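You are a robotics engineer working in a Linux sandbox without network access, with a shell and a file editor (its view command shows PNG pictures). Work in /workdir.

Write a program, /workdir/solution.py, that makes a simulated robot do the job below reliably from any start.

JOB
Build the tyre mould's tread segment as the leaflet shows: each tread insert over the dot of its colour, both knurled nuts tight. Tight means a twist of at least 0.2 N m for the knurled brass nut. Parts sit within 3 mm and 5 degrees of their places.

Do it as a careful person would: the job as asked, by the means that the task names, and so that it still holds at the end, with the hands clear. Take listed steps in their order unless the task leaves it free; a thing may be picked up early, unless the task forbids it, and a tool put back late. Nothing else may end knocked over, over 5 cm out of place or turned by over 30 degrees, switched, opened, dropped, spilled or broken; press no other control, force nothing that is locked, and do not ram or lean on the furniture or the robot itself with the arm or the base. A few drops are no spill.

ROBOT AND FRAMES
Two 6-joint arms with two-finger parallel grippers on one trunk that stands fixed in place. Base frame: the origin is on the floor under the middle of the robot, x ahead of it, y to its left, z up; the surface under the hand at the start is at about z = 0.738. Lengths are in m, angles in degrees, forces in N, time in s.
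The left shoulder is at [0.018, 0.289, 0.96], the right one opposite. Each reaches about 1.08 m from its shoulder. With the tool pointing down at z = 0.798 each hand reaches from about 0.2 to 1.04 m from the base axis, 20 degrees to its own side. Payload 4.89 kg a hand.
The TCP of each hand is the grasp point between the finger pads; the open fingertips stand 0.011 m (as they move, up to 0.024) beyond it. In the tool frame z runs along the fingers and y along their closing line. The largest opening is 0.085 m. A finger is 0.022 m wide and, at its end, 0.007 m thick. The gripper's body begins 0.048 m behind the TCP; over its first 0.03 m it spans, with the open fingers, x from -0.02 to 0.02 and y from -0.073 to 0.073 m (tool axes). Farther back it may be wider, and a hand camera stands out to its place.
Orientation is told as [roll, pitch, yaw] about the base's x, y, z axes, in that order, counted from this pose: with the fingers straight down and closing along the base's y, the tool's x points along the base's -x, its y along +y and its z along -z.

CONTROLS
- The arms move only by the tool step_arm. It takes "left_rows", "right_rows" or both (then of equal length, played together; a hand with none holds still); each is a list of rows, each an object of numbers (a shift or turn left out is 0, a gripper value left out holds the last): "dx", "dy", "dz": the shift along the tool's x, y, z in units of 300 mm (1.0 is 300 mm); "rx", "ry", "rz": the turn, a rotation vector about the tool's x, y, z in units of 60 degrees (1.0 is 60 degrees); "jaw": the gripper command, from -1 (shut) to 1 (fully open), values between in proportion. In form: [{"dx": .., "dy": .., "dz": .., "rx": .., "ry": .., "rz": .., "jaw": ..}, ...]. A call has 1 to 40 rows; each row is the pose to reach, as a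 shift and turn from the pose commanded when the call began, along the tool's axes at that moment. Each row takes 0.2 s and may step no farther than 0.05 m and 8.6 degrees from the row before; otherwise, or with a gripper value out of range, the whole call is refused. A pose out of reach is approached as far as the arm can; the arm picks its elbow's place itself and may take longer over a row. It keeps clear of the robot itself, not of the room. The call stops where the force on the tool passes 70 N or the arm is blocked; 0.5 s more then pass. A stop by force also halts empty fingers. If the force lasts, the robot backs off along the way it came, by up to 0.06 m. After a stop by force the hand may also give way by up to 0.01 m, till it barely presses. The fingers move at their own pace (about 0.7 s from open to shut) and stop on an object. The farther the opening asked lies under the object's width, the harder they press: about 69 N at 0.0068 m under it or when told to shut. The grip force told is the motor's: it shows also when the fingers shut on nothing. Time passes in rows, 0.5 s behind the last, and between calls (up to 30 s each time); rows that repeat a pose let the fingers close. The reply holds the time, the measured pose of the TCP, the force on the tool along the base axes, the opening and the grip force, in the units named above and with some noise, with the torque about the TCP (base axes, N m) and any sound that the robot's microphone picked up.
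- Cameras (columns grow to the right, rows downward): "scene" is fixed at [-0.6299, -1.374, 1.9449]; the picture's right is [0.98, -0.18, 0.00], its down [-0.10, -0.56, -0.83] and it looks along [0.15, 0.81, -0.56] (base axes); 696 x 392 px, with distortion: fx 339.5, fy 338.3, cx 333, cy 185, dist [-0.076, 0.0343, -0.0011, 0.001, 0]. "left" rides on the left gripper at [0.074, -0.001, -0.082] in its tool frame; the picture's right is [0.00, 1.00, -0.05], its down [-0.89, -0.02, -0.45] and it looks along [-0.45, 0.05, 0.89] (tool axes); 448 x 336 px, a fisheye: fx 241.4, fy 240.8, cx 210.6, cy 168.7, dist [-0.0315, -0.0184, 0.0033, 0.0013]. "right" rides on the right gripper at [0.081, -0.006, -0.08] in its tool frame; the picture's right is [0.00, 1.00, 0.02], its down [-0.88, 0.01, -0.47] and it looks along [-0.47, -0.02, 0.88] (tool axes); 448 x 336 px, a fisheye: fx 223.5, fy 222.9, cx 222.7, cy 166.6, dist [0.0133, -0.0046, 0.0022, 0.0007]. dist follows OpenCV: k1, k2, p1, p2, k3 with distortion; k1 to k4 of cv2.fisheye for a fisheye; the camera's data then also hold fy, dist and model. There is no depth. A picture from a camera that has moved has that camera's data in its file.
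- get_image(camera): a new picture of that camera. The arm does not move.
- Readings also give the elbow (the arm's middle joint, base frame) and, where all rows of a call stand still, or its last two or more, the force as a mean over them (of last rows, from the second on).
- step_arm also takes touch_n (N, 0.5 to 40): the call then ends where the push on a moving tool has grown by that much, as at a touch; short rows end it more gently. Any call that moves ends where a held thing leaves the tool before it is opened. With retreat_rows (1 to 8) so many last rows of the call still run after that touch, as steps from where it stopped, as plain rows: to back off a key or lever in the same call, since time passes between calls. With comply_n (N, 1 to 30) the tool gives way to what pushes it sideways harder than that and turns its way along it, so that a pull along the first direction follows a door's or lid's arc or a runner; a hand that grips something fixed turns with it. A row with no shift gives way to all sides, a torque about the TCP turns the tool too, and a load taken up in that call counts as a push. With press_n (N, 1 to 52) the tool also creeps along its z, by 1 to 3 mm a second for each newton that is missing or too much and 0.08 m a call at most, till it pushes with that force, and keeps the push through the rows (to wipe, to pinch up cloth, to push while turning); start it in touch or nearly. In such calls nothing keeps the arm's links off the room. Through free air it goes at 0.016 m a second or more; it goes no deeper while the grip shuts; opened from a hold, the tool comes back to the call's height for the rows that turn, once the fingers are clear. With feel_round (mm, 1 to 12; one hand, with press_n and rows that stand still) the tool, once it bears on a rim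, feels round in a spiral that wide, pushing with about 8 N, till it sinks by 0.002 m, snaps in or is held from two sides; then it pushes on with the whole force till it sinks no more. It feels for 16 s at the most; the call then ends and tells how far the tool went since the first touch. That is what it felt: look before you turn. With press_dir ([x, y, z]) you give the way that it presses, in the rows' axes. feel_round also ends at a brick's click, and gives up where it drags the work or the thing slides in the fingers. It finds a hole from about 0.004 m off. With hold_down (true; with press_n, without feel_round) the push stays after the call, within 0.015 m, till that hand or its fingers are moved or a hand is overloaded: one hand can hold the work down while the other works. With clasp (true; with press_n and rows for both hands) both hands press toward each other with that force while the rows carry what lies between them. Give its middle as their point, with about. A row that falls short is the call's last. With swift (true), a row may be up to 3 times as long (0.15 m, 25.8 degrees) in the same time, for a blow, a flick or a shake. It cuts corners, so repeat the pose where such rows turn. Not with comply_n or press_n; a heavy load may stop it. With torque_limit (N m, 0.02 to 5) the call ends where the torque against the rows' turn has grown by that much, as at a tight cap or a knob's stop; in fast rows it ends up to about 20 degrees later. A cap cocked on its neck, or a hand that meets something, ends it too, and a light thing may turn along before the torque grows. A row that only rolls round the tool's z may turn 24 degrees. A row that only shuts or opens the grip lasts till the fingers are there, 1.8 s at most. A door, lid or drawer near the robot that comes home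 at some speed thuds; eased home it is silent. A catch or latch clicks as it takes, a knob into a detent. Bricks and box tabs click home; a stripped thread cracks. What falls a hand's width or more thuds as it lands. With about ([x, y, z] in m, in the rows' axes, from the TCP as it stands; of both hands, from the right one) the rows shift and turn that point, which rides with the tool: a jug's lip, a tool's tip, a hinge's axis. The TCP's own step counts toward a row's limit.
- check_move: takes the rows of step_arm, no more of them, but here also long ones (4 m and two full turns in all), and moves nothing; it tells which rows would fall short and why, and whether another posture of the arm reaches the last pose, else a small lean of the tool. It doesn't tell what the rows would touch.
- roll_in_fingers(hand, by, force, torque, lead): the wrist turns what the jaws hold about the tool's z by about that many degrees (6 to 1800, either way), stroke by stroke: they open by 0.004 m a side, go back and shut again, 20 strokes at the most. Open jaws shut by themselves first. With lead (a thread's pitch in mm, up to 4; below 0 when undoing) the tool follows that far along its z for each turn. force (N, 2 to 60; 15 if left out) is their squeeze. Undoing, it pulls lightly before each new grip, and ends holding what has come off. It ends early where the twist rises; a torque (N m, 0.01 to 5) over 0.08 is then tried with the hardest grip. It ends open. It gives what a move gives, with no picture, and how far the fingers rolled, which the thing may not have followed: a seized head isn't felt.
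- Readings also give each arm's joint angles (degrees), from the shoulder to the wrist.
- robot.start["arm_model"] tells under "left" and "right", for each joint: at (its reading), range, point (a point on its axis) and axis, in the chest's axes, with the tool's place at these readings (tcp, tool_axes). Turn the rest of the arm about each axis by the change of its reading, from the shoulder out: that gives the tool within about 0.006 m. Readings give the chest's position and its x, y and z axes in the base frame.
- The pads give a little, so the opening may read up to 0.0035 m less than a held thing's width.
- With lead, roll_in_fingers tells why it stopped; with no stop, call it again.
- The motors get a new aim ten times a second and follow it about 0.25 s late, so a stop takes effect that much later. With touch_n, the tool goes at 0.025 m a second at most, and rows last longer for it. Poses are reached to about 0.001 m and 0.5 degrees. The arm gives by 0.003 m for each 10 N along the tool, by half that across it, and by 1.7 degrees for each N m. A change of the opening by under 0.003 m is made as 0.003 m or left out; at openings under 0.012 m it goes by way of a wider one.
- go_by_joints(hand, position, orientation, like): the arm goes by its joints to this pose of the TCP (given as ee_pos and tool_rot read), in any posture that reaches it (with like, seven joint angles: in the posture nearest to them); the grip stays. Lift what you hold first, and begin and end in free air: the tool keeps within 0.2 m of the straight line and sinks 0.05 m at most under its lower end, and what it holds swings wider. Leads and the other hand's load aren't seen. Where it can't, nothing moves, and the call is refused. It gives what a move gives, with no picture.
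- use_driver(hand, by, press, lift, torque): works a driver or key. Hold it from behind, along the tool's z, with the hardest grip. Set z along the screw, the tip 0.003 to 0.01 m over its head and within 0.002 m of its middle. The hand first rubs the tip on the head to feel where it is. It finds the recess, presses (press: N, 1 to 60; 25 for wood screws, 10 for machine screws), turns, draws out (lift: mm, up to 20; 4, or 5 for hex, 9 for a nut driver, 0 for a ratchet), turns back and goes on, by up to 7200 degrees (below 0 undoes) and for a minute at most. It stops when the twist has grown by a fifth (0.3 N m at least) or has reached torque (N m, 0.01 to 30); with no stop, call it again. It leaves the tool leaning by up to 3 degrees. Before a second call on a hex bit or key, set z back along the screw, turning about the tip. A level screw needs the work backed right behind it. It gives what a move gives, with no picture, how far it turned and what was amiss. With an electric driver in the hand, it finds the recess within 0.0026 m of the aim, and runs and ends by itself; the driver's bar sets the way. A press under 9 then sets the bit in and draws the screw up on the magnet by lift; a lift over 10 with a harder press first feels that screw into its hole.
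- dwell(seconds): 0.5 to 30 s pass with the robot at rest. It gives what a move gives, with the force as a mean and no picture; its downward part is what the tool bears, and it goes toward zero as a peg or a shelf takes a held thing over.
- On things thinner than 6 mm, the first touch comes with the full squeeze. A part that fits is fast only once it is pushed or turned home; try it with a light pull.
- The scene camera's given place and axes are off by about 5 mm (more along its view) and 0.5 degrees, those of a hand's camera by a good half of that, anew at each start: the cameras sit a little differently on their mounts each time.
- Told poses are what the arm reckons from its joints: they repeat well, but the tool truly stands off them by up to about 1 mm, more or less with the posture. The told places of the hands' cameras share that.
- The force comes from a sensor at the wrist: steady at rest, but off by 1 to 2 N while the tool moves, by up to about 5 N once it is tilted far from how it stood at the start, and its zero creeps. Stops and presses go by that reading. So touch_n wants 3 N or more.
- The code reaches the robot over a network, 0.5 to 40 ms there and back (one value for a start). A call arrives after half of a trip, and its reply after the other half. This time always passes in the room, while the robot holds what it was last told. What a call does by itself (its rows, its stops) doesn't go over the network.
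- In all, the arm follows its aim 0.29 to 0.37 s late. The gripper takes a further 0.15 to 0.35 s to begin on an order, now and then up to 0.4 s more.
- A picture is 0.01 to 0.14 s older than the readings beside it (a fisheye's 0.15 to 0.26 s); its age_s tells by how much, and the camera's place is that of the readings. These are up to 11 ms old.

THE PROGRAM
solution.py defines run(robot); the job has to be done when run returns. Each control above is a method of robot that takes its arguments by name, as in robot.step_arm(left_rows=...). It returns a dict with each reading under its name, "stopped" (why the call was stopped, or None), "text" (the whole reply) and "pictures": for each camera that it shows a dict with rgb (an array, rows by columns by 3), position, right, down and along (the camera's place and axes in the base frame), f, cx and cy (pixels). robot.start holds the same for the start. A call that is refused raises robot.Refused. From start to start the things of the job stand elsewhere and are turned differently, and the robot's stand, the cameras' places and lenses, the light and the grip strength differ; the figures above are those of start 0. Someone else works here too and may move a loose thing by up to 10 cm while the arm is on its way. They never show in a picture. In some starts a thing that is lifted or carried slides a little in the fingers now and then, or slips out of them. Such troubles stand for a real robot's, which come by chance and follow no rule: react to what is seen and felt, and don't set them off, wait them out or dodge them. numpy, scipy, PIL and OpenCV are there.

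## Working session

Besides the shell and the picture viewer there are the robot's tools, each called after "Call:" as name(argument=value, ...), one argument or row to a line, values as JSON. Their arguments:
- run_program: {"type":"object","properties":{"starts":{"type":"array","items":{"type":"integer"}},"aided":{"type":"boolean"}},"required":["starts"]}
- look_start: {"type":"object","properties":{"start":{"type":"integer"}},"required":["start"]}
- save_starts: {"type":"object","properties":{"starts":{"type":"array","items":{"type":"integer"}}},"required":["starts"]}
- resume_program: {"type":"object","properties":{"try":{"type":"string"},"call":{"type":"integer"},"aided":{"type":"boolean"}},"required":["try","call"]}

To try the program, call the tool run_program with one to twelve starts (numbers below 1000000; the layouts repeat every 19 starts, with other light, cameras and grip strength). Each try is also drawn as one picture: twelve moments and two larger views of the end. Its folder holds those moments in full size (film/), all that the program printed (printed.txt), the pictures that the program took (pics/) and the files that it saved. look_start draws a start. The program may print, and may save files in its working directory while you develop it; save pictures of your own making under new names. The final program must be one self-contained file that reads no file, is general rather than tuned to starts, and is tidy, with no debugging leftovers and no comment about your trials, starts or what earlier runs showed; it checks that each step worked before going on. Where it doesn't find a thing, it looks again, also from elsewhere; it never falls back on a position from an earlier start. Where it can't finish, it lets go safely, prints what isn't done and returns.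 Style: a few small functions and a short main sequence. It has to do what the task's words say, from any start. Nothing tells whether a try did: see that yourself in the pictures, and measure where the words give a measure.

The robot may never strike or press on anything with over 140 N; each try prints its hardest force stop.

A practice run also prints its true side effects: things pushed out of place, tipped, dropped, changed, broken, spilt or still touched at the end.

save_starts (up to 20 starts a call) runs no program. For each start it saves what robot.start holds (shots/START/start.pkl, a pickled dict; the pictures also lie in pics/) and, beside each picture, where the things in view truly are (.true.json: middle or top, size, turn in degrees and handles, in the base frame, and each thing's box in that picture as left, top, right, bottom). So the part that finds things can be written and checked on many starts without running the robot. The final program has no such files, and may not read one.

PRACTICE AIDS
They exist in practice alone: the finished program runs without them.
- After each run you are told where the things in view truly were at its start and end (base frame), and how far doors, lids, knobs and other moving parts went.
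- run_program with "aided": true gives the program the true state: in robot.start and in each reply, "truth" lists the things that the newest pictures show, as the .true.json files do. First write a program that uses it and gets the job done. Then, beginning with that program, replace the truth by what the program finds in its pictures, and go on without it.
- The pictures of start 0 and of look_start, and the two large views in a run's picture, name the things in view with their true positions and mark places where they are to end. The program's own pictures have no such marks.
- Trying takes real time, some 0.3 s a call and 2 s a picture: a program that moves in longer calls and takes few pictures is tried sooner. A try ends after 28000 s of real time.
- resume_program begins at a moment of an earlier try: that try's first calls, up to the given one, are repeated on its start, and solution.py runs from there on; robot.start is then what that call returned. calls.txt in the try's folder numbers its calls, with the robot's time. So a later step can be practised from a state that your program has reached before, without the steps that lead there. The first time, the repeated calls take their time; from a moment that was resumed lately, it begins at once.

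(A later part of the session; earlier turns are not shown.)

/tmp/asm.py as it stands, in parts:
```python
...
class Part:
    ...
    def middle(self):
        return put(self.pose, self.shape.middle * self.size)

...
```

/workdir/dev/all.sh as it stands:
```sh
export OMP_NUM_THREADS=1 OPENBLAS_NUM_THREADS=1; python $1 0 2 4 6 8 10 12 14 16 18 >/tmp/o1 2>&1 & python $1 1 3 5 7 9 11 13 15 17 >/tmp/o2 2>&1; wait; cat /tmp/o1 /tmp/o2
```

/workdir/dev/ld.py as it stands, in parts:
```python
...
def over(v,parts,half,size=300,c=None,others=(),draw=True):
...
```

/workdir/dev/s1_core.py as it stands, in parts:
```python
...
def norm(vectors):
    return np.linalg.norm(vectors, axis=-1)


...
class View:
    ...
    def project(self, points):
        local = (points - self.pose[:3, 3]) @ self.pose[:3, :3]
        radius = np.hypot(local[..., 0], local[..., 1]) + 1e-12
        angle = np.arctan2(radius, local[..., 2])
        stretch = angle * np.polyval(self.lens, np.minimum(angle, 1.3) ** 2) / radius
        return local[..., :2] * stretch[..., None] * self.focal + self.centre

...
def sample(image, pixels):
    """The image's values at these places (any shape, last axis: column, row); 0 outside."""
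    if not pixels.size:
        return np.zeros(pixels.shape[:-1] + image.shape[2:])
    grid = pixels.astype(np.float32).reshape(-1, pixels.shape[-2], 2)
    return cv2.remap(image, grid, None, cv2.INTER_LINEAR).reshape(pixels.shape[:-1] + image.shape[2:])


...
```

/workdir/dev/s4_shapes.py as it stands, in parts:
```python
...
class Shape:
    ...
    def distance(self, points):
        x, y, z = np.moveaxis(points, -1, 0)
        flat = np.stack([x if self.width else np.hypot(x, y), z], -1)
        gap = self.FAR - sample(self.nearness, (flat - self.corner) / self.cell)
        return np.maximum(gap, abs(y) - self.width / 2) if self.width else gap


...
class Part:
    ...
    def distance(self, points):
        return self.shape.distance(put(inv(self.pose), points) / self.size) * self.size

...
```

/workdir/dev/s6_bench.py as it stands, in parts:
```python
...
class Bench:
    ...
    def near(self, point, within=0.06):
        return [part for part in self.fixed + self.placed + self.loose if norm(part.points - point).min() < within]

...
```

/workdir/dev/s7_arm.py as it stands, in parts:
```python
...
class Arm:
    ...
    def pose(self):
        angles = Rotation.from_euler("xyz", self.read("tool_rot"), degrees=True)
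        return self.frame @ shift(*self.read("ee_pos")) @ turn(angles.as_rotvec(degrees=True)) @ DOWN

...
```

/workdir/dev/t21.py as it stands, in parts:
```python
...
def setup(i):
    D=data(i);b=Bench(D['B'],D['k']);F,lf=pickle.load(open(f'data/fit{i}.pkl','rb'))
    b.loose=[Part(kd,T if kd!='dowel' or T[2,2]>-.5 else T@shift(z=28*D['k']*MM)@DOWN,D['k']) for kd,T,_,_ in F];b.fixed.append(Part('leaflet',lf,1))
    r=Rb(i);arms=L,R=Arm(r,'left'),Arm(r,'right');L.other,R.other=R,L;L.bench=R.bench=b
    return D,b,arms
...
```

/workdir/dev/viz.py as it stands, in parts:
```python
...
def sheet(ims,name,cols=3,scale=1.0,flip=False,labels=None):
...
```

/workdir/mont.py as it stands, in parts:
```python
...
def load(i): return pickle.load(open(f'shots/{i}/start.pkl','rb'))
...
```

```bash
cd /workdir/dev && cat s1_core.py; ls ../runs
```

```text
"""Builds the tyre mould's tread segment: inserts, pins, dowels, shoulder plates, clamps, nuts."""
import functools
import itertools

import cv2
import numpy as np
from scipy import ndimage
from scipy.optimize import least_squares
from scipy.spatial.transform import Rotation

MM = 0.001
X, Y, Z = np.eye(3)


# ---------------------------------------------------------------- poses (4 x 4) and pictures

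def shift(x=0.0, y=0.0, z=0.0):
    pose = np.eye(4)
    pose[:3, 3] = x, y, z
    return pose


def turn(degrees):
    """The pose that turns by this rotation vector."""
    pose = np.eye(4)
    pose[:3, :3] = cv2.Rodrigues(np.radians(np.asarray(degrees, float)))[0]
    return pose


def turn_of(pose):
    return Rotation.from_matrix(pose[:3, :3]).as_rotvec(degrees=True)


def put(pose, points):
    return np.asarray(points) @ pose[:3, :3].T + pose[:3, 3]


def norm(vectors):
    return np.linalg.norm(vectors, axis=-1)


def unit(vectors):
    return vectors / (norm(vectors)[..., None] + 1e-12)


def wrap(degrees):
    return (degrees + 180) % 360 - 180


def heading(vector):
    return np.degrees(np.arctan2(vector[1], vector[0]))


def swing(start, end):
    """The shortest rotation vector that takes one direction to another."""
    axis = np.cross(start, end) + 1e-8 * Y
    return unit(axis) * np.degrees(np.arctan2(norm(axis), np.dot(start, end)))


inv = np.linalg.inv
DOWN = turn(180 * Y)


class View:
    """A fisheye picture, with the pose and the opening that the hand had."""

    def __init__(self, picture, tool, opening, frame, mount):
        self.rgb = picture["rgb"].astype(np.float32)
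        self.focal = np.array([picture["f"], picture["fy"]])
        self.centre = np.array([picture["cx"], picture["cy"]])
        self.lens = np.append(np.asarray(picture["dist"])[::-1], 1.0)
        self.told = shift(*picture["position"])
        self.told[:3, :3] = np.transpose([picture[axis] for axis in ("right", "down", "along")])
        self.tool, self.opening, self.pose = tool, opening, frame @ self.told @ mount

    def project(self, points):
        local = (points - self.pose[:3, 3]) @ self.pose[:3, :3]
        radius = np.hypot(local[..., 0], local[..., 1]) + 1e-12
        angle = np.arctan2(radius, local[..., 2])
        stretch = angle * np.polyval(self.lens, np.minimum(angle, 1.3) ** 2) / radius
        return local[..., :2] * stretch[..., None] * self.focal + self.centre

    def clear(self):
        """1 where the picture shows the room, 0 on the gripper and outside the lens."""
        mask = cv2.dilate((self.rgb.max(-1) > 6).astype(np.uint8), np.ones((3, 3)))
        mask[np.hypot(*((np.indices(mask.shape)[::-1].T - self.centre) / self.focal).T) < 0.85] = 1
        return self.blank(mask, [put(self.tool, skin(*block, 10 * MM)) for block in gripper_blocks(self.opening)[:7]])

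    def blank(self, mask, clouds):
        """The mask with 0 on and just around these clouds of points."""
        mask = mask.astype(np.float32)
        for points in clouds:
            cv2.fillConvexPoly(mask, cv2.convexHull(self.project(points).round().astype(np.int32)), 0)
        return cv2.erode(mask, np.ones((5, 5)), borderValue=0)

    def vivid(self):
        """The picture smoothed, with its colours weighted over its shading."""
        return cv2.GaussianBlur(2 * self.rgb - self.rgb.mean(-1, keepdims=True), (0, 0), 0.7)

    def faint(self):
        """The change of colour from pixel to pixel that begins to count as an edge."""
        return 3 + 0.06 * cv2.GaussianBlur(self.rgb.mean(-1), (0, 0), 4)

    def edges(self):
        """For each pixel, its edge's strength (0 to 1) times the cosine and sine of twice its direction."""
        down, right = np.gradient(self.vivid, axis=(0, 1))
        xx, yy, xy = ((a * b).sum(-1) for a, b in ((right, right), (down, down), (right, down)))
        return np.dstack([xx - yy, 2 * xy]) * (self.clear / (xx + yy + self.faint ** 2))[..., None]

    def wide_edges(self):
        return cv2.GaussianBlur(self.edges, (0, 0), 1.3)

    def odd(self):
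        """How unlike both the wooden top and the green felt each pixel is (0 to 1)."""
        logs = np.log(cv2.GaussianBlur(self.rgb, (0, 0), 0.8) + 15)
        r, g, b = logs[self.clear > 0].T
        logs = 4.5 * logs - 3.5 * logs.mean(-1, keepdims=True)
        grounds = [logs[self.clear > 0][shown] for shown in ((r > g) & (r > b + 0.2), (g > r + 0.1) & (g > b - 0.1))]
        unlike = np.min([norm(logs - np.median(ground, 0)) for ground in grounds if len(ground)] + [0 * self.clear + 9], 0)
        return unlike ** 2 / (unlike ** 2 + 0.7 ** 2)


def sample(image, pixels):
    """The image's values at these places (any shape, last axis: column, row); 0 outside."""
    if not pixels.size:
        return np.zeros(pixels.shape[:-1] + image.shape[2:])
    grid = pixels.astype(np.float32).reshape(-1, pixels.shape[-2], 2)
    return cv2.remap(image, grid, None, cv2.INTER_LINEAR).reshape(pixels.shape[:-1] + image.shape[2:])


def plane(pose, half_x, half_y, step):
    """A grid of points in the pose's xy plane."""
    x, y = np.meshgrid(*(np.arange(-round(half / step), round(half / step) + 1) * step for half in (half_x, half_y)))
    return put(pose, np.stack([x, y, 0 * x], -1))


def skin(low, high, step):
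    """Points on the faces of a box."""
    axes = [np.linspace(a, b, int(abs(b - a) / step) + 2) for a, b in zip(low, high)]
    points = np.stack(np.meshgrid(*axes), -1).reshape(-1, 3)
    return points[((points == low) | (points == high)).any(1)]


def fingertip(opening):
    """How far the fingertips stand beyond the TCP: the fingers swing on links."""
    return np.sqrt((57.5 * MM) ** 2 - (opening / 2 - 5.7 * MM) ** 2) - 33.3 * MM


def gripper_blocks(opening):
    """Boxes, in the tool's frame, round the fingers, the palm, the body and the camera."""
    pad, tip = opening / 2 / MM, fingertip(opening) / MM
    finger = [((-11, pad, tip - 14), (11, pad + 7.5, tip)), ((-11, pad, tip - 38), (11, pad + 13, tip - 14)),
              ((-19.5, min(pad, 20), -70), (19.5, pad + 31, tip - 38))]
    palm = [((-30, -62, -105), (30, 62, -68)), ((-45, -62, -260), (45, 62, -105)), ((45, -28, -130), (110, 28, -70))]
    return np.concatenate([finger, np.multiply(finger, [1, -1, 1]), palm]) * MM


@functools.lru_cache(maxsize=64)
def gripper_cloud(opening):
    return np.vstack([skin(low, high, norm(high - low) / 8) for low, high in gripper_blocks(opening)])


002_start0
004_start0
004_start1
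004_start17
005_start0
005_start1
005_start2
005_start3
005_start4
005_start5
005_start6
005_start7
005_start8
005_start9
006_start10
006_start11
006_start12
006_start13
006_start14
006_start15
006_start16
006_start17
006_start18
007_start15
007_start18
007_start2
007_start6
008_start16
009_start16
010_start16
011_start16
```

```bash
cd /workdir/dev && sed -i 's/^import functools/import collections\nimport functools/' s1_core.py && time bash all.sh t21.py; cat x_asm.py x_common.py mkx.py
```

```text
0 21s ['leaf [ 1. 28.] -0', 'NO red', 'yellow l 15/14 l28', 'pin r 19/5 l0 H', 'dowel r 6/25 l0', 'dowel r 4/25 l0', 'dowel r 4/25 l0', 'dowel r 4/25 l0']
2 22s ['yellow l 6/6 l14', 'dowel r 4/25 l0', 'dowel r 4/25 l0', 'dowel r 4/25 l0', 'dowel r 6/25 l0']
4 20s ['leaf [ 1. 16.] 0', 'red r 12/4 l0', 'blue l 11/6 l14', 'dowel r 11/25 l0', 'dowel r 4/25 l0']
6 21s ['pin r 8/7 l14', 'dowel r 16/23 l0 H', 'clamp r 16/6 l14']
8 21s ['leaf [ 2. 26.] 0']
10 21s ['leaf [ 0. 16.] -0', 'dowel r 7/27 l0', 'dowel r 4/27 l0', 'dowel r 4/27 l0', 'dowel r 7/27 l0']
12 23s ['dowel r 4/25 l0', 'dowel r 4/25 l0', 'dowel r 4/25 l0', 'dowel r 4/25 l0', 'nut r 14/14 l28']
14 23s ['leaf [ 2. 70.] 0', 'dowel r 4/24 l0', 'dowel r 6/24 l0', 'dowel r 4/24 l0', 'dowel r 7/24 l0', 'clamp r 49/13 l28', 'nut r 15/10 l14']
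16 21s ['leaf [ 0. 22.] -0']
18 18s ['leaf [ -0. -14.] 1', 'red r 31/9 l14', 'dowel r 4/26 l0', 'dowel r 4/26 l0', 'dowel r 4/26 l0', 'dowel r 4/26 l0']
1 19s ['yellow l 13/10 l14', 'pin r 8/7 l14', 'dowel r 16/20 l0 H', 'nut r 2/2 l0 H']
3 20s ['dowel r 4/28 l0', 'dowel r 4/28 l0', 'dowel r 4/28 l0', 'dowel r 4/28 l0']
5 21s ['leaf [  1. -14.] 0', 'dowel l 4/27 l0', 'dowel l 4/27 l0', 'dowel r 4/29 l0', 'dowel r 4/27 l0']
7 20s ['leaf [ 1. 22.] 0', 'yellow l 29/5 l0', 'NO green', 'blue l 13/6 l14', 'pin r 7/7 l14', 'dowel r 4/26 l0', 'dowel r 4/26 l0', 'dowel r 4/26 l0', 'dowel r 5/26 l0', 'nut r 15/7 l14']
9 20s ['dowel r 16/23 l0 H']
11 22s ['leaf [ 1. 78.] 0', 'red l 6/6 l14']
13 20s ['dowel r 13/23 l0', 'NO dowel']
15 22s ['blue l 9/6 l14', 'dowel r 4/27 l0', 'dowel r 4/28 l0', 'dowel r 4/27 l0', 'dowel r 5/27 l0']
17 16s ['NO pin', 'NO pin', 'NO dowel', 'dowel r 4/28 l0', 'dowel r 4/28 l0', 'dowel r 4/28 l0', 'clamp r 6/6 l14']
def trim(a,G):
    for _ in range(2):
        d=np.round((G[:3,3]-a.pose[:3,3])/MM)*MM
        if not d.any(): return
        a.play([inv(a.pose)@shift(*d)@a.pose]*3)
def run(robot):
    L,R=Arm(robot,'left'),Arm(robot,'right');P=[]
    for a in (L,R): a.mount=np.array(CAL[a.hand][0]);a.B=np.array(CAL[a.hand][1])
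    B=L.B;k=CAL['left'][2];f=heading(B[:,1])
    R.move(park(R))
    jobs=[(c,x,0,0,0,54,6,8) for c,x in DOTS.items()]
    jobs+=[('pin',x,0,tread(x)-15.7,0,12,21,18) for c,x in DOTS.items() if c!='green']
    jobs+=[('dowel',x,y,-14,90,10,17,14) for x in (-60,60) for y in (-36.8,36.8)]
    jobs+=[('plate',0,y,0,0,18,23,14) for y in (-36.8,36.8)]
    jobs+=[('clamp',x,0,0,180*(x<0),52,22,54) for x in (-118,118)]
    jobs+=[('nut',x,0,44.2,0,28,6,10) for x in (-118,118)]
    left=list(TRUTH)
    for kd,x,y,z,yaw,w,h,depth in jobs:
      try:
        t=[t for t in left if kind(t)==kd];t=min(t,key=lambda t:t['centre'][1]);left.remove(t)
        a,b=(L,R) if put(inv(B),t['centre'])[0]<0 else (R,L)
        b.move(park(b))
        p=true_part(t,k);V=[]
        for s in (-35,35):
            a.move(up(a.pose,.02),up(eye(p.middle,.19,f+s),.03),eye(p.middle,.19,f+s),opening=.085);V.append(a.look())
        p=fit(p,V,[3,3,.5,.01,.01,3])
        W=w*k*MM
        seat=a.B@shift(x*k*MM,y*k*MM,z*k*MM)@turn(yaw*Z)
        oth=[true_part(o,k) for o in left]
        opts=[]
        for sp in (range(0,360,15) if not p.shape.width else (0,)):
            for s in (0,180):
              for s2 in ((0,180) if kd in('plate','pin','nut') else (0,)):
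                H=shift(np.sign(y)*4*MM*(kd=='dowel'),0,h*k*MM+fingertip(W))@turn(s*Z)@DOWN
                G=p.pose@turn(sp*Z)@H;T=seat@turn(s2*Z)@H
                if not(a.reaches(G) and a.reaches(T)): continue
                pts=put(G,np.vstack([skin(*bl,5*MM) for bl in gripper_blocks(W+.012)[:6]]))
                cl=min([o.distance(pts).min() for o in oth]+[.008])
                opts.append((cl-1e-5*sum(abs(a.posture(Q)[3]-a.posture(Q)[1]) for Q in (G,T)),G,T))
        cl,G,T=max(opts,key=lambda o:o[0])
        a.move(up(G,.08),opening=W+.012);a.move(G,pace=.012);trim(a,G)
        a.play([np.eye(4)],opening=0);a.play([np.eye(4)]*2);log('==',kd,x,y,'grip',a.read('opening'),round(W,4),a.read('finger_force'),a.read('ft_force'),six(inv(G)@a.pose),round(cl,4))
        e=six(inv(G)@a.pose);T=T@shift(e[0]*MM,0,e[2]*MM)
        a.move(up(G,.13));P.append(pack(a.look(),tag=kd+' held',kind=kd))
        A=up(T,(depth+4)*MM)
        a.move(up(T,.1),up(A,.01));a.move(A,pace=.01);trim(a,A);log('above',six(inv(T)@a.pose),a.read('ft_force'),a.read('opening'))
        P.append(pack(a.look(),tag=kd+' above',kind=kd))
        st=a.play([shift(z=d) for d in np.arange(1,(depth+12)//3+1)*3*MM],touch_n=8);log('touch',st,six(inv(T)@a.pose),a.read('ft_force'),a.read('moment'))
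        st=a.play([np.eye(4)]*10,press_n=15);log('press',st,six(inv(T)@a.pose),a.read('ft_force'),a.read('moment'),a.reply['text'].split('time_s')[0][:300])
        if six(inv(T)@a.pose)[2]<-1.5 and kd!='nut':
            st=a.play([np.eye(4)]*10,press_n=30,feel_round=3);log('feel',st,six(inv(T)@a.pose),a.read('ft_force'),a.read('moment'),a.reply['text'].split('time_s')[0][:400])
        if kd=='nut':
            for i in range(4):
                a.reply=robot.roll_in_fingers(hand=a.hand,by=1800,lead=1.25,torque=.4);log('roll',six(inv(T)@a.pose),a.reply['text'])
                if a.reply['stopped']: break
        else: a.play([np.eye(4)],opening=W+.008)
        a.move(up(a.pose,.03),pace=.01);a.move(up(T,.1))
        a.move(eye(seat[:3,3],.2,f,10),opening=.085);rep=robot.get_image(camera=a.hand);P.append(pack(View(rep['pictures'][a.hand],a.pose,.085,a.mount),tag=kd+' done'))
        for t in rep['truth']:
            if kind(t)=='carrier' or kind(t)==kd and norm((t['centre']-seat[:3,3])[:2])<.02: log('   truth',kind(t),put(inv(a.B),t['centre'])/k/MM,wrap(t['yaw']-heading(B[:,0])),t.get('tilt'))
        pickle.dump(dict(P=P),open('P.pkl','wb'))
      except Failed as e: log('FAILED',e);a.move(up(a.pose,.1))
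import pickle,time
np.set_printoptions(precision=2,suppress=True,linewidth=170)
def eye(point, distance, spin, lean=0.0):
    return shift(*point) @ turn(spin * Z) @ turn(lean * Y) @ DOWN @ shift(0.31 * distance - 0.08, 0, 0.083 - 0.95 * distance)
def pack(v,**kw):
    d={k:v.__dict__[k] for k in ('focal','centre','lens','told','tool','opening','pose')};d['rgb']=v.rgb.astype(np.uint8);d.update(kw);return d
def kind(t):
    n=t['name'].split()[-1]
    return t['name'].split('-')[0] if n=='insert' else n
def true_part(t,k):
    kd=kind(t);sh=SHAPES[kd]
    return Part(kd,shift(*t['centre'][:2],t['foot_top_z'][0])@turn(t['yaw']*Z)@shift(*-sh.middle[:2]*k*MM),k)
def six(T): return np.append(T[:3,3]*1000,turn_of(T)).round(1)
park=lambda a: shift(0.35,0.6*a.sign,1.05)@DOWN
def up(T,h): return shift(z=h)@T
LOG=open('log.txt','w')
def log(*a): print(*a,file=LOG,flush=True)
import sys,glob,pickle,numpy as np
i=int(sys.argv[2]);D=pickle.load(open(f'data/{i}.pkl','rb'))
s=''.join(open(f).read() for f in sorted(glob.glob('s[1-5]*.py')))+open('x_common.py').read()
s+='CAL='+repr({h:[c[0].tolist(),c[1].tolist(),float(c[2])] for h,c in D['cal'].items()})+'\nTRUTH='+repr(D['truth'])+'\n'
open('../solution.py','w').write(s+open(sys.argv[1]).read())
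real	3m32.726s
user	6m31.525s
sys	0m0.987s
```

View /workdir/start0/pics/000_scene.png

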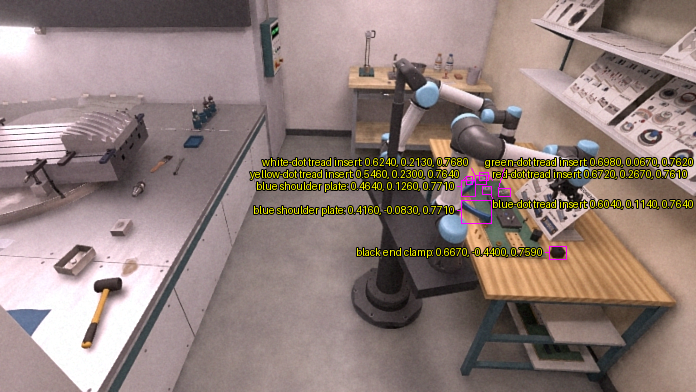

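```bash
cd /workdir/dev && ls ../shots && cat viz.py && cat > t22.py <<'E'
from t21 import *
ims=[]
for i,kd in ((0,'red'),(7,'green'),(13,'dowel'),(17,'pin'),(17,'dowel'),(14,'clamp'),(18,'red')):
    D,b,arms=setup(i)
    for p in b.loose:
        if p.kind==kd and (p.pose[2,2]<.98 or kd in DOTS):
            print(i,kd,put(inv(b.base),p.middle)*1000,p.middle,np.degrees(np.arccos(p.pose[2,2])),[(q.kind,round(q.distance(p.points).min()*1000)) for q in b.near(p.middle) if q is not p])
            V=sorted((v for v in D['V'] if sample(v.clear,v.project(p.middle[None]))[0]>.5),key=lambda v:norm(v.pose[:3,3]-p.middle))[:2]
            ims+=[over(v,[p],.09,300) for v in V]
sheet(ims,4)
E
python t22.py
```

```text
0
1
10
11
12
13
14
15
16
17
18
19
2
20
21
22
23
24
25
26
27
28
29
3
30
31
32
33
34
35
36
37
38
4
5
6
7
8
9
import numpy as np,cv2,pickle
def sheet(ims,name,cols=3,scale=1.0,flip=False,labels=None):
    ims=[(i['rgb'] if isinstance(i,dict) else i) for i in ims]
    ims=[np.ascontiguousarray(i[::-1,::-1] if flip else i) for i in ims]
    ims=[cv2.cvtColor(i,cv2.COLOR_GRAY2RGB) if i.ndim==2 else i for i in ims]
    ims=[cv2.resize(np.clip(i,0,255).astype(np.uint8),None,fx=scale,fy=scale,interpolation=cv2.INTER_CUBIC) for i in ims]
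    h=max(i.shape[0] for i in ims);w=max(i.shape[1] for i in ims)
    rows=(len(ims)+cols-1)//cols
    S=np.zeros((rows*h,cols*w,3),np.uint8)
    for k,i in enumerate(ims):
        cv2.putText(i,str(labels[k] if labels else k),(3,14),0,0.45,(255,0,255),1)
        S[k//cols*h:k//cols*h+i.shape[0],k%cols*w:k%cols*w+i.shape[1]]=i
    cv2.imwrite(f'/workdir/v/{name}.png',S[...,::-1])
0 red [-376.29   -2.29  -15.47] [0.67 0.27 0.76] 0.2055566868399848 [('white', 10)]
7 green [-373.33   58.45  -22.59] [0.59 0.36 0.74] 0.15197950678450453 []
13 dowel [ 145.7  -171.09  -28.14] [ 0.43 -0.06  0.74] 89.999846171693 [('pin', 29), ('pin', 29), ('plate', 19)]
17 pin [ 198.21 -162.74  -26.27] [ 0.66 -0.22  0.75] 89.99572443470335 [('dowel', 19), ('dowel', 28), ('nut', 28)]
17 pin [ 56.66 119.45 -26.22] [ 0.9  -0.02  0.75] 89.99464174711945 [('leaflet', 26), ('dowel', 28), ('dowel', 28)]
17 dowel [112.18 116.22 -27.17] [ 0.91 -0.08  0.75] 90.02865327004214 [('leaflet', 27), ('dowel', 28), ('pin', 28)]
18 red [-372.85 -138.11  -15.1 ] [0.37 0.42 0.76] 0.041078501097172856 []
```

View /workdir/v/a.png

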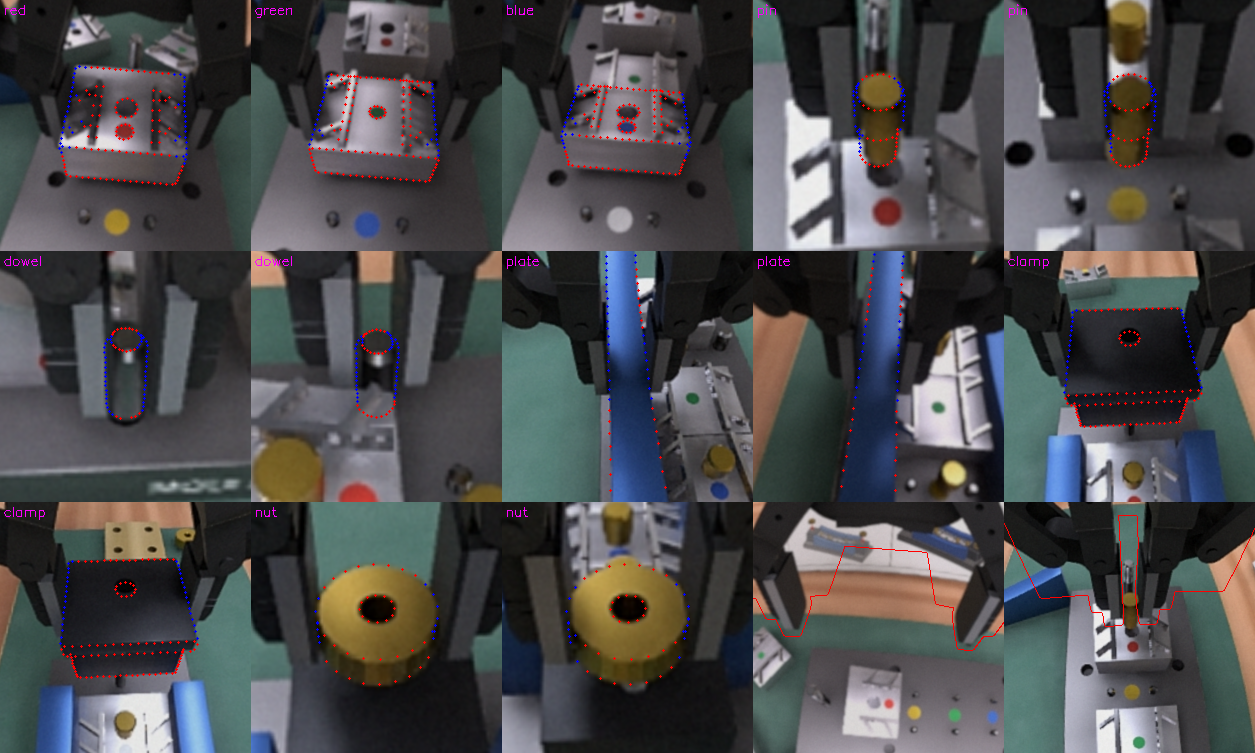

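View /workdir/v/4.png

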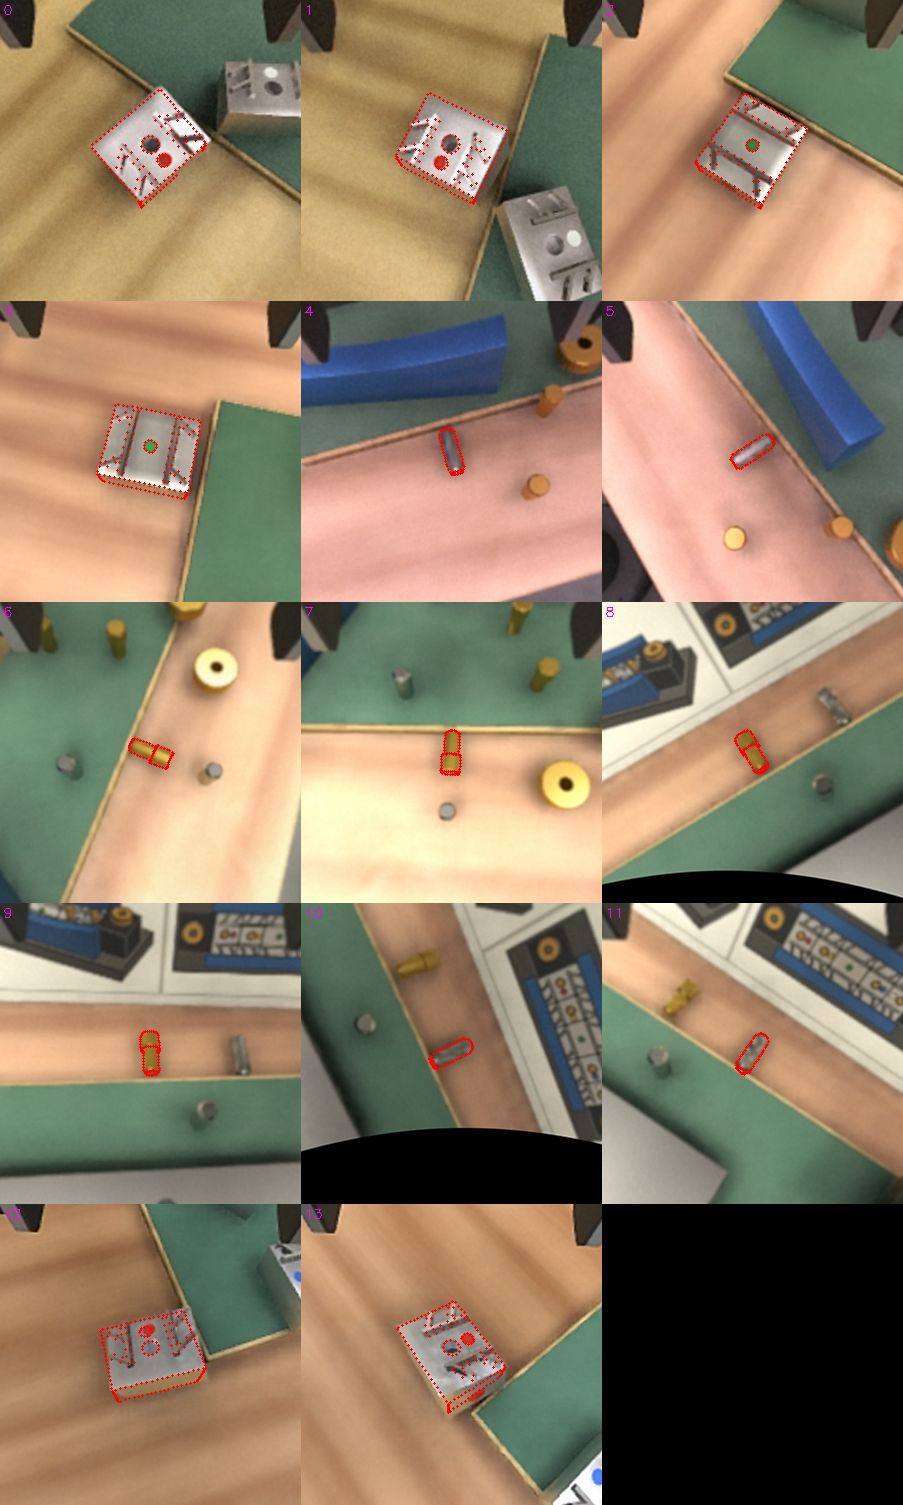

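```bash
cd /workdir && df -h . | tail -1; du -sh runs; ls runs/009_start16 runs/009_start16/pics | head -30; ls runs/009_start16/pics | wc -l; head -c 1500 runs/009_start16/calls.txt; grep -A6 '== nut' runs/009_start16/log.txt | cut -c1-700 | head -30
```

```text
/dev/vda        252G  3.5G   78G   5% /
1.2G	runs
runs/009_start16:
P.pkl
calls.txt
film
film.png
log.txt
pics
printed.txt
solution.py

runs/009_start16/pics:
000_left.json
000_left.png
000_right.json
000_right.png
000_scene.json
000_scene.png
005_left.json
005_left.png
008_left.json
008_left.png
016_left.json
016_left.png
020_left.json
020_left.png
029_left.json
029_left.png
033_left.json
033_left.png
036_left.json
196
1 3.7 s step_arm
2 5.2 s step_arm
3 8.3 s step_arm
4 8.4 s get_image
5 11.9 s step_arm
6 11.9 s get_image
7 15.5 s step_arm
8 18.2 s step_arm
9 20.6 s step_arm
10 21.7 s step_arm
11 23.6 s step_arm
12 23.6 s get_image
13 28.9 s step_arm
14 30.4 s step_arm
15 30.5 s get_image
16 32.4 s step_arm
17 35.1 s step_arm
18 37.8 s step_arm
19 39.9 s step_arm
20 41.6 s step_arm
21 45.5 s step_arm
22 45.5 s get_image
23 47.0 s step_arm
24 50.0 s step_arm
25 50.0 s get_image
26 53.5 s step_arm
27 53.5 s get_image
28 56.5 s step_arm
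29 59.2 s step_arm
30 60.5 s step_arm
31 61.8 s step_arm
32 63.4 s step_arm
33 65.4 s step_arm
34 68.2 s step_arm
35 68.3 s get_image
36 73.2 s step_arm
37 75.5 s step_arm
38 77.2 s step_arm
39 77.2 s get_image
40 79.0 s step_arm
41 81.7 s step_arm
42 83.7 s step_arm
43 85.8 s step_arm
44 87.5 s step_arm
45 91.4 s step_arm
46 91.4 s get_image
47 93.0 s step_arm
48 95.9 s step_arm
49 95.9 s get_image
50 99.4 s step_arm
51 99.5 s get_image
52 102.8 s step_arm
53 105.5 s step_arm
54 107.7 s step_arm
55 108.8 s step_arm
56 110.7 s step_arm
57 110.8 s get_image
58 115.7 s step_arm
59 117.2 s step_arm
60 117.2 s get_image
61 119.2 s step_arm
62 121.9 s step_arm
63 123.6 s step_arm
64 125.8 s step_arm
65 127.5 s step_arm
66 131.4 s step_arm
67 131.4 s get_image
68 132.9 s step_arm
69 135.8 s step_arm
70 135.9 s get_image
71 139.4 s step_arm
72 139.4 s get_image
73 143.2 s step_arm
74 145.9 s step_arm
75 147.2 s step_arm
76 149.4 s step_arm
77 150.5 s step_arm
78 152.== nut -118 0 grip 0.0288 0.027 94.4 [-0.6 -0.9  1.4] [-0.1 -0.3  0.  -0.1 -0.2 -0.2] 0.0072
above [  0.    0.4 -13.3   0.1   0.1  -0. ] [-0.3 -0.1  0.6] 0.0288
touch stopped in row 5 (right hand): the force on the tool changed by as much as was asked; the commanded pose now lies on the row's line, as far along as the tool got [-0.2  0.  -8.6  0.1 -0.  -0. ] [-0.2 -0.6  2.1] [ 0.1  -0.07  0.01]
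press None [-0.3 -0.2 -8.6  0.2 -0.1 -0. ] [-2.7 -4.2 16.5] [0.13 0.02 0.02] 
roll [  -3.3   -0.8   -6.1    1.4    0.4 -160.3] time_s: 888.2
left_ee_pos: [0.3504, 0.5997, 1.0509]
left_tool_rot: [0.0, 0.2, -0.1]
--
== nut 118 0 grip 0.0267 0.027 95.1 [-0.5 -0.9  0.8] [-0.2  0.1  0.3  0.3  0.1  0.2] 0.0073
above [  0.6   0.4 -14.1   0.1   0.1   0.1] [ 0.  -1.2  0. ] 0.0267
touch stopped in row 5 (right hand): the force on the tool changed by as much as was asked; the commanded pose now lies on the row's line, as far along as the tool got [ 0.3  0.3 -8.9  0.2  0.1  0.1] [ 0.1 -0.8  0.9] [ 0.15 -0.04  0.01]
press None [ 1.3 -0.7 -7.   0.2  0.3  0.2] [ 0.6 -5.1 12. ] [-0.02  0.13  0.  ] 
roll [   2.3   -0.9   -4.3   -0.7    0.  -140.3] time_s: 1101.9
left_ee_pos: [0.3503, 0.5995, 1.0501]
left_tool_rot: [0.0, 0.2, -0.1]
```

```bash
cd /workdir && grep -v truth runs/009_start16/log.txt | cut -c1-260 | head -24; python - <<'E'
import pickle
D=pickle.load(open('dev/data/1.pkl','rb'))
for t in D['truth'][:3]: print(t)
print(D.keys())
E
```

```text
== red -77.2 0 grip 0.052 0.052 93.2 [-1.   0.5  0.6] [ 0.4 -0.   0.3 -0.2 -0.1  0.4] 0.0065
above [ -0.1  -0.1 -12.5  -0.   -0.1  -0.2] [ 0.  -0.2 -0.8] 0.052
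touch stopped in row 6 (left hand): the force on the tool changed by as much as was asked; the commanded pose now lies on the row's line, as far along as the tool got [-0.4 -1.4 -0.1 -0.1 -0.1 -0.2] [0.3 0.4 0.6] [-0.09  0.03  0.02]
press None [-0.4 -1.5  0.  -0.2 -0.1 -0.2] [ 0.2  1.9 12.9] [-0.37  0.28 -0.04] 
== yellow -39.6 0 grip 0.006 0.052 1.4 [-1.2  0.7  8.4] [ 1.5  4.2  2.   1.2  0.2 -0.3] 0.0065
above [  0.2   0.3 -12.2  -0.1  -0.2  -0. ] [0.  0.3 0.8] 0.006
touch stopped in row 6 (left hand): the force on the tool changed by as much as was asked; the commanded pose now lies on the row's line, as far along as the tool got [ 0.2  0.5 -1.3 -0.2 -0.1 -0. ] [0.  0.3 1.6] [-0.07 -0.01  0.02]
press None [ 0.2  0.9 -1.2 -0.5 -0.2 -0. ] [-4.1  1.7 15.8] [ 0.02 -0.08  0.02] 
== green 0.0 0 grip 0.052 0.052 92.1 [-0.4  0.6  1.2] [ 0.2 -0.5  0.1 -0.1  0.3  0.2] 0.0065
above [ -0.1  -0.  -12.1   0.3  -0.   -0.1] [ 0.2  0.3 -0.6] 0.052
touch stopped in row 6 (left hand): the force on the tool changed by as much as was asked; the commanded pose now lies on the row's line, as far along as the tool got [-0.1 -1.3 -0.3  0.3  0.1 -0.1] [0.5 0.2 0.5] [-0.13  0.02  0.02]
press None [ 0.2 -1.8 -0.1  0.   0.1 -0.1] [-0.7  5.2 15. ] [-0.47  0.22  0.  ] 
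== blue 41.6 0 grip 0.052 0.052 92.4 [-0.5  0.6  0.1] [-0.3  0.1 -0.1 -0.1 -0.1 -0.1] 0.0062
above [  0.    0.3 -12.3   0.    0.    0.1] [ 0.   0.7 -0.3] 0.052
touch stopped in row 4 (left hand): the force on the tool changed by as much as was asked; the commanded pose now lies on the row's line, as far along as the tool got [ 0.5 -0.3 -6.8  0.   0.   0.1] [-0.1  0.6 -0.3] [-0.07 -0.02  0.02]
press None [ 0.2 -1.4  0.4 -0.1 -0.   0.1] [ 1.   1.7 16.3] [ 0.08  0.49 -0.01] 
== white 79.2 0 grip 0.052 0.052 92.0 [-0.2  1.7  0.7] [-0.1  0.3  0.1  0.2 -0.1 -0.1] 0.0065
above [  0.3   0.3 -12.3   0.2   0.    0.4] [-0.1  0.2 -0.9] 0.052
touch stopped in row 6 (left hand): the force on the tool changed by as much as was asked; the commanded pose now lies on the row's line, as far along as the tool got [-0.   1.4 -0.5  0.2  0.   0.4] [2.3 0.2 1. ] [-0.06 -0.06  0.02]
press None [-0.2  1.6 -0.4  0.3  0.   0.3] [-1.1  2.3 15.9] [-0.31  0.42 -0.01] 
== pin -77.2 0 grip 0.0115 0.0116 94.9 [ 0.3 -0.3  0.4] [-0.1  0.5  0.5 -0.1  0.  -0.1] 0.0074
above [ -0.3   0.3 -22.3   0.   -0.2   0.3] [ 0.3 -0.7  0.3] 0.0115
touch stopped in row 9 (right hand): the force on the tool changed by as much as was asked; the commanded pose now lies on the row's line, as far along as the tool got [-0.5 -0.7 -5.   0.1 -0.2  0.3] [ 0.6 -0.5  1.6] [0.1  0.03 0.  ]
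press None [-0.7 -0.6 -5.   0.3 -0.2  0.3] [ 0.5 -2.6 14.2] [-0.03  0.1   0.  ] 
{'name': 'red-dot tread insert', 'centre': [0.596, -0.33, 0.765], 'size': [0.042, 0.054, 0.037], 'yaw': 87.0, 'tilt': 0, 'foot_top_z': [0.747, 0.784]}
{'name': 'brass stud pin', 'centre': [0.372, -0.145, 0.748], 'size': [0.012, 0.012, 0.027], 'yaw': 161.0, 'tilt': 0, 'foot_top_z': [0.735, 0.761]}
{'name': 'yellow-dot tread insert', 'centre': [0.677, 0.217, 0.761], 'size': [0.032, 0.054, 0.03], 'yaw': -163.0, 'tilt': 0, 'foot_top_z': [0.747, 0.776]}
dict_keys(['P', 'B', 'k', 'cal', 'truth', 'centred'])
```

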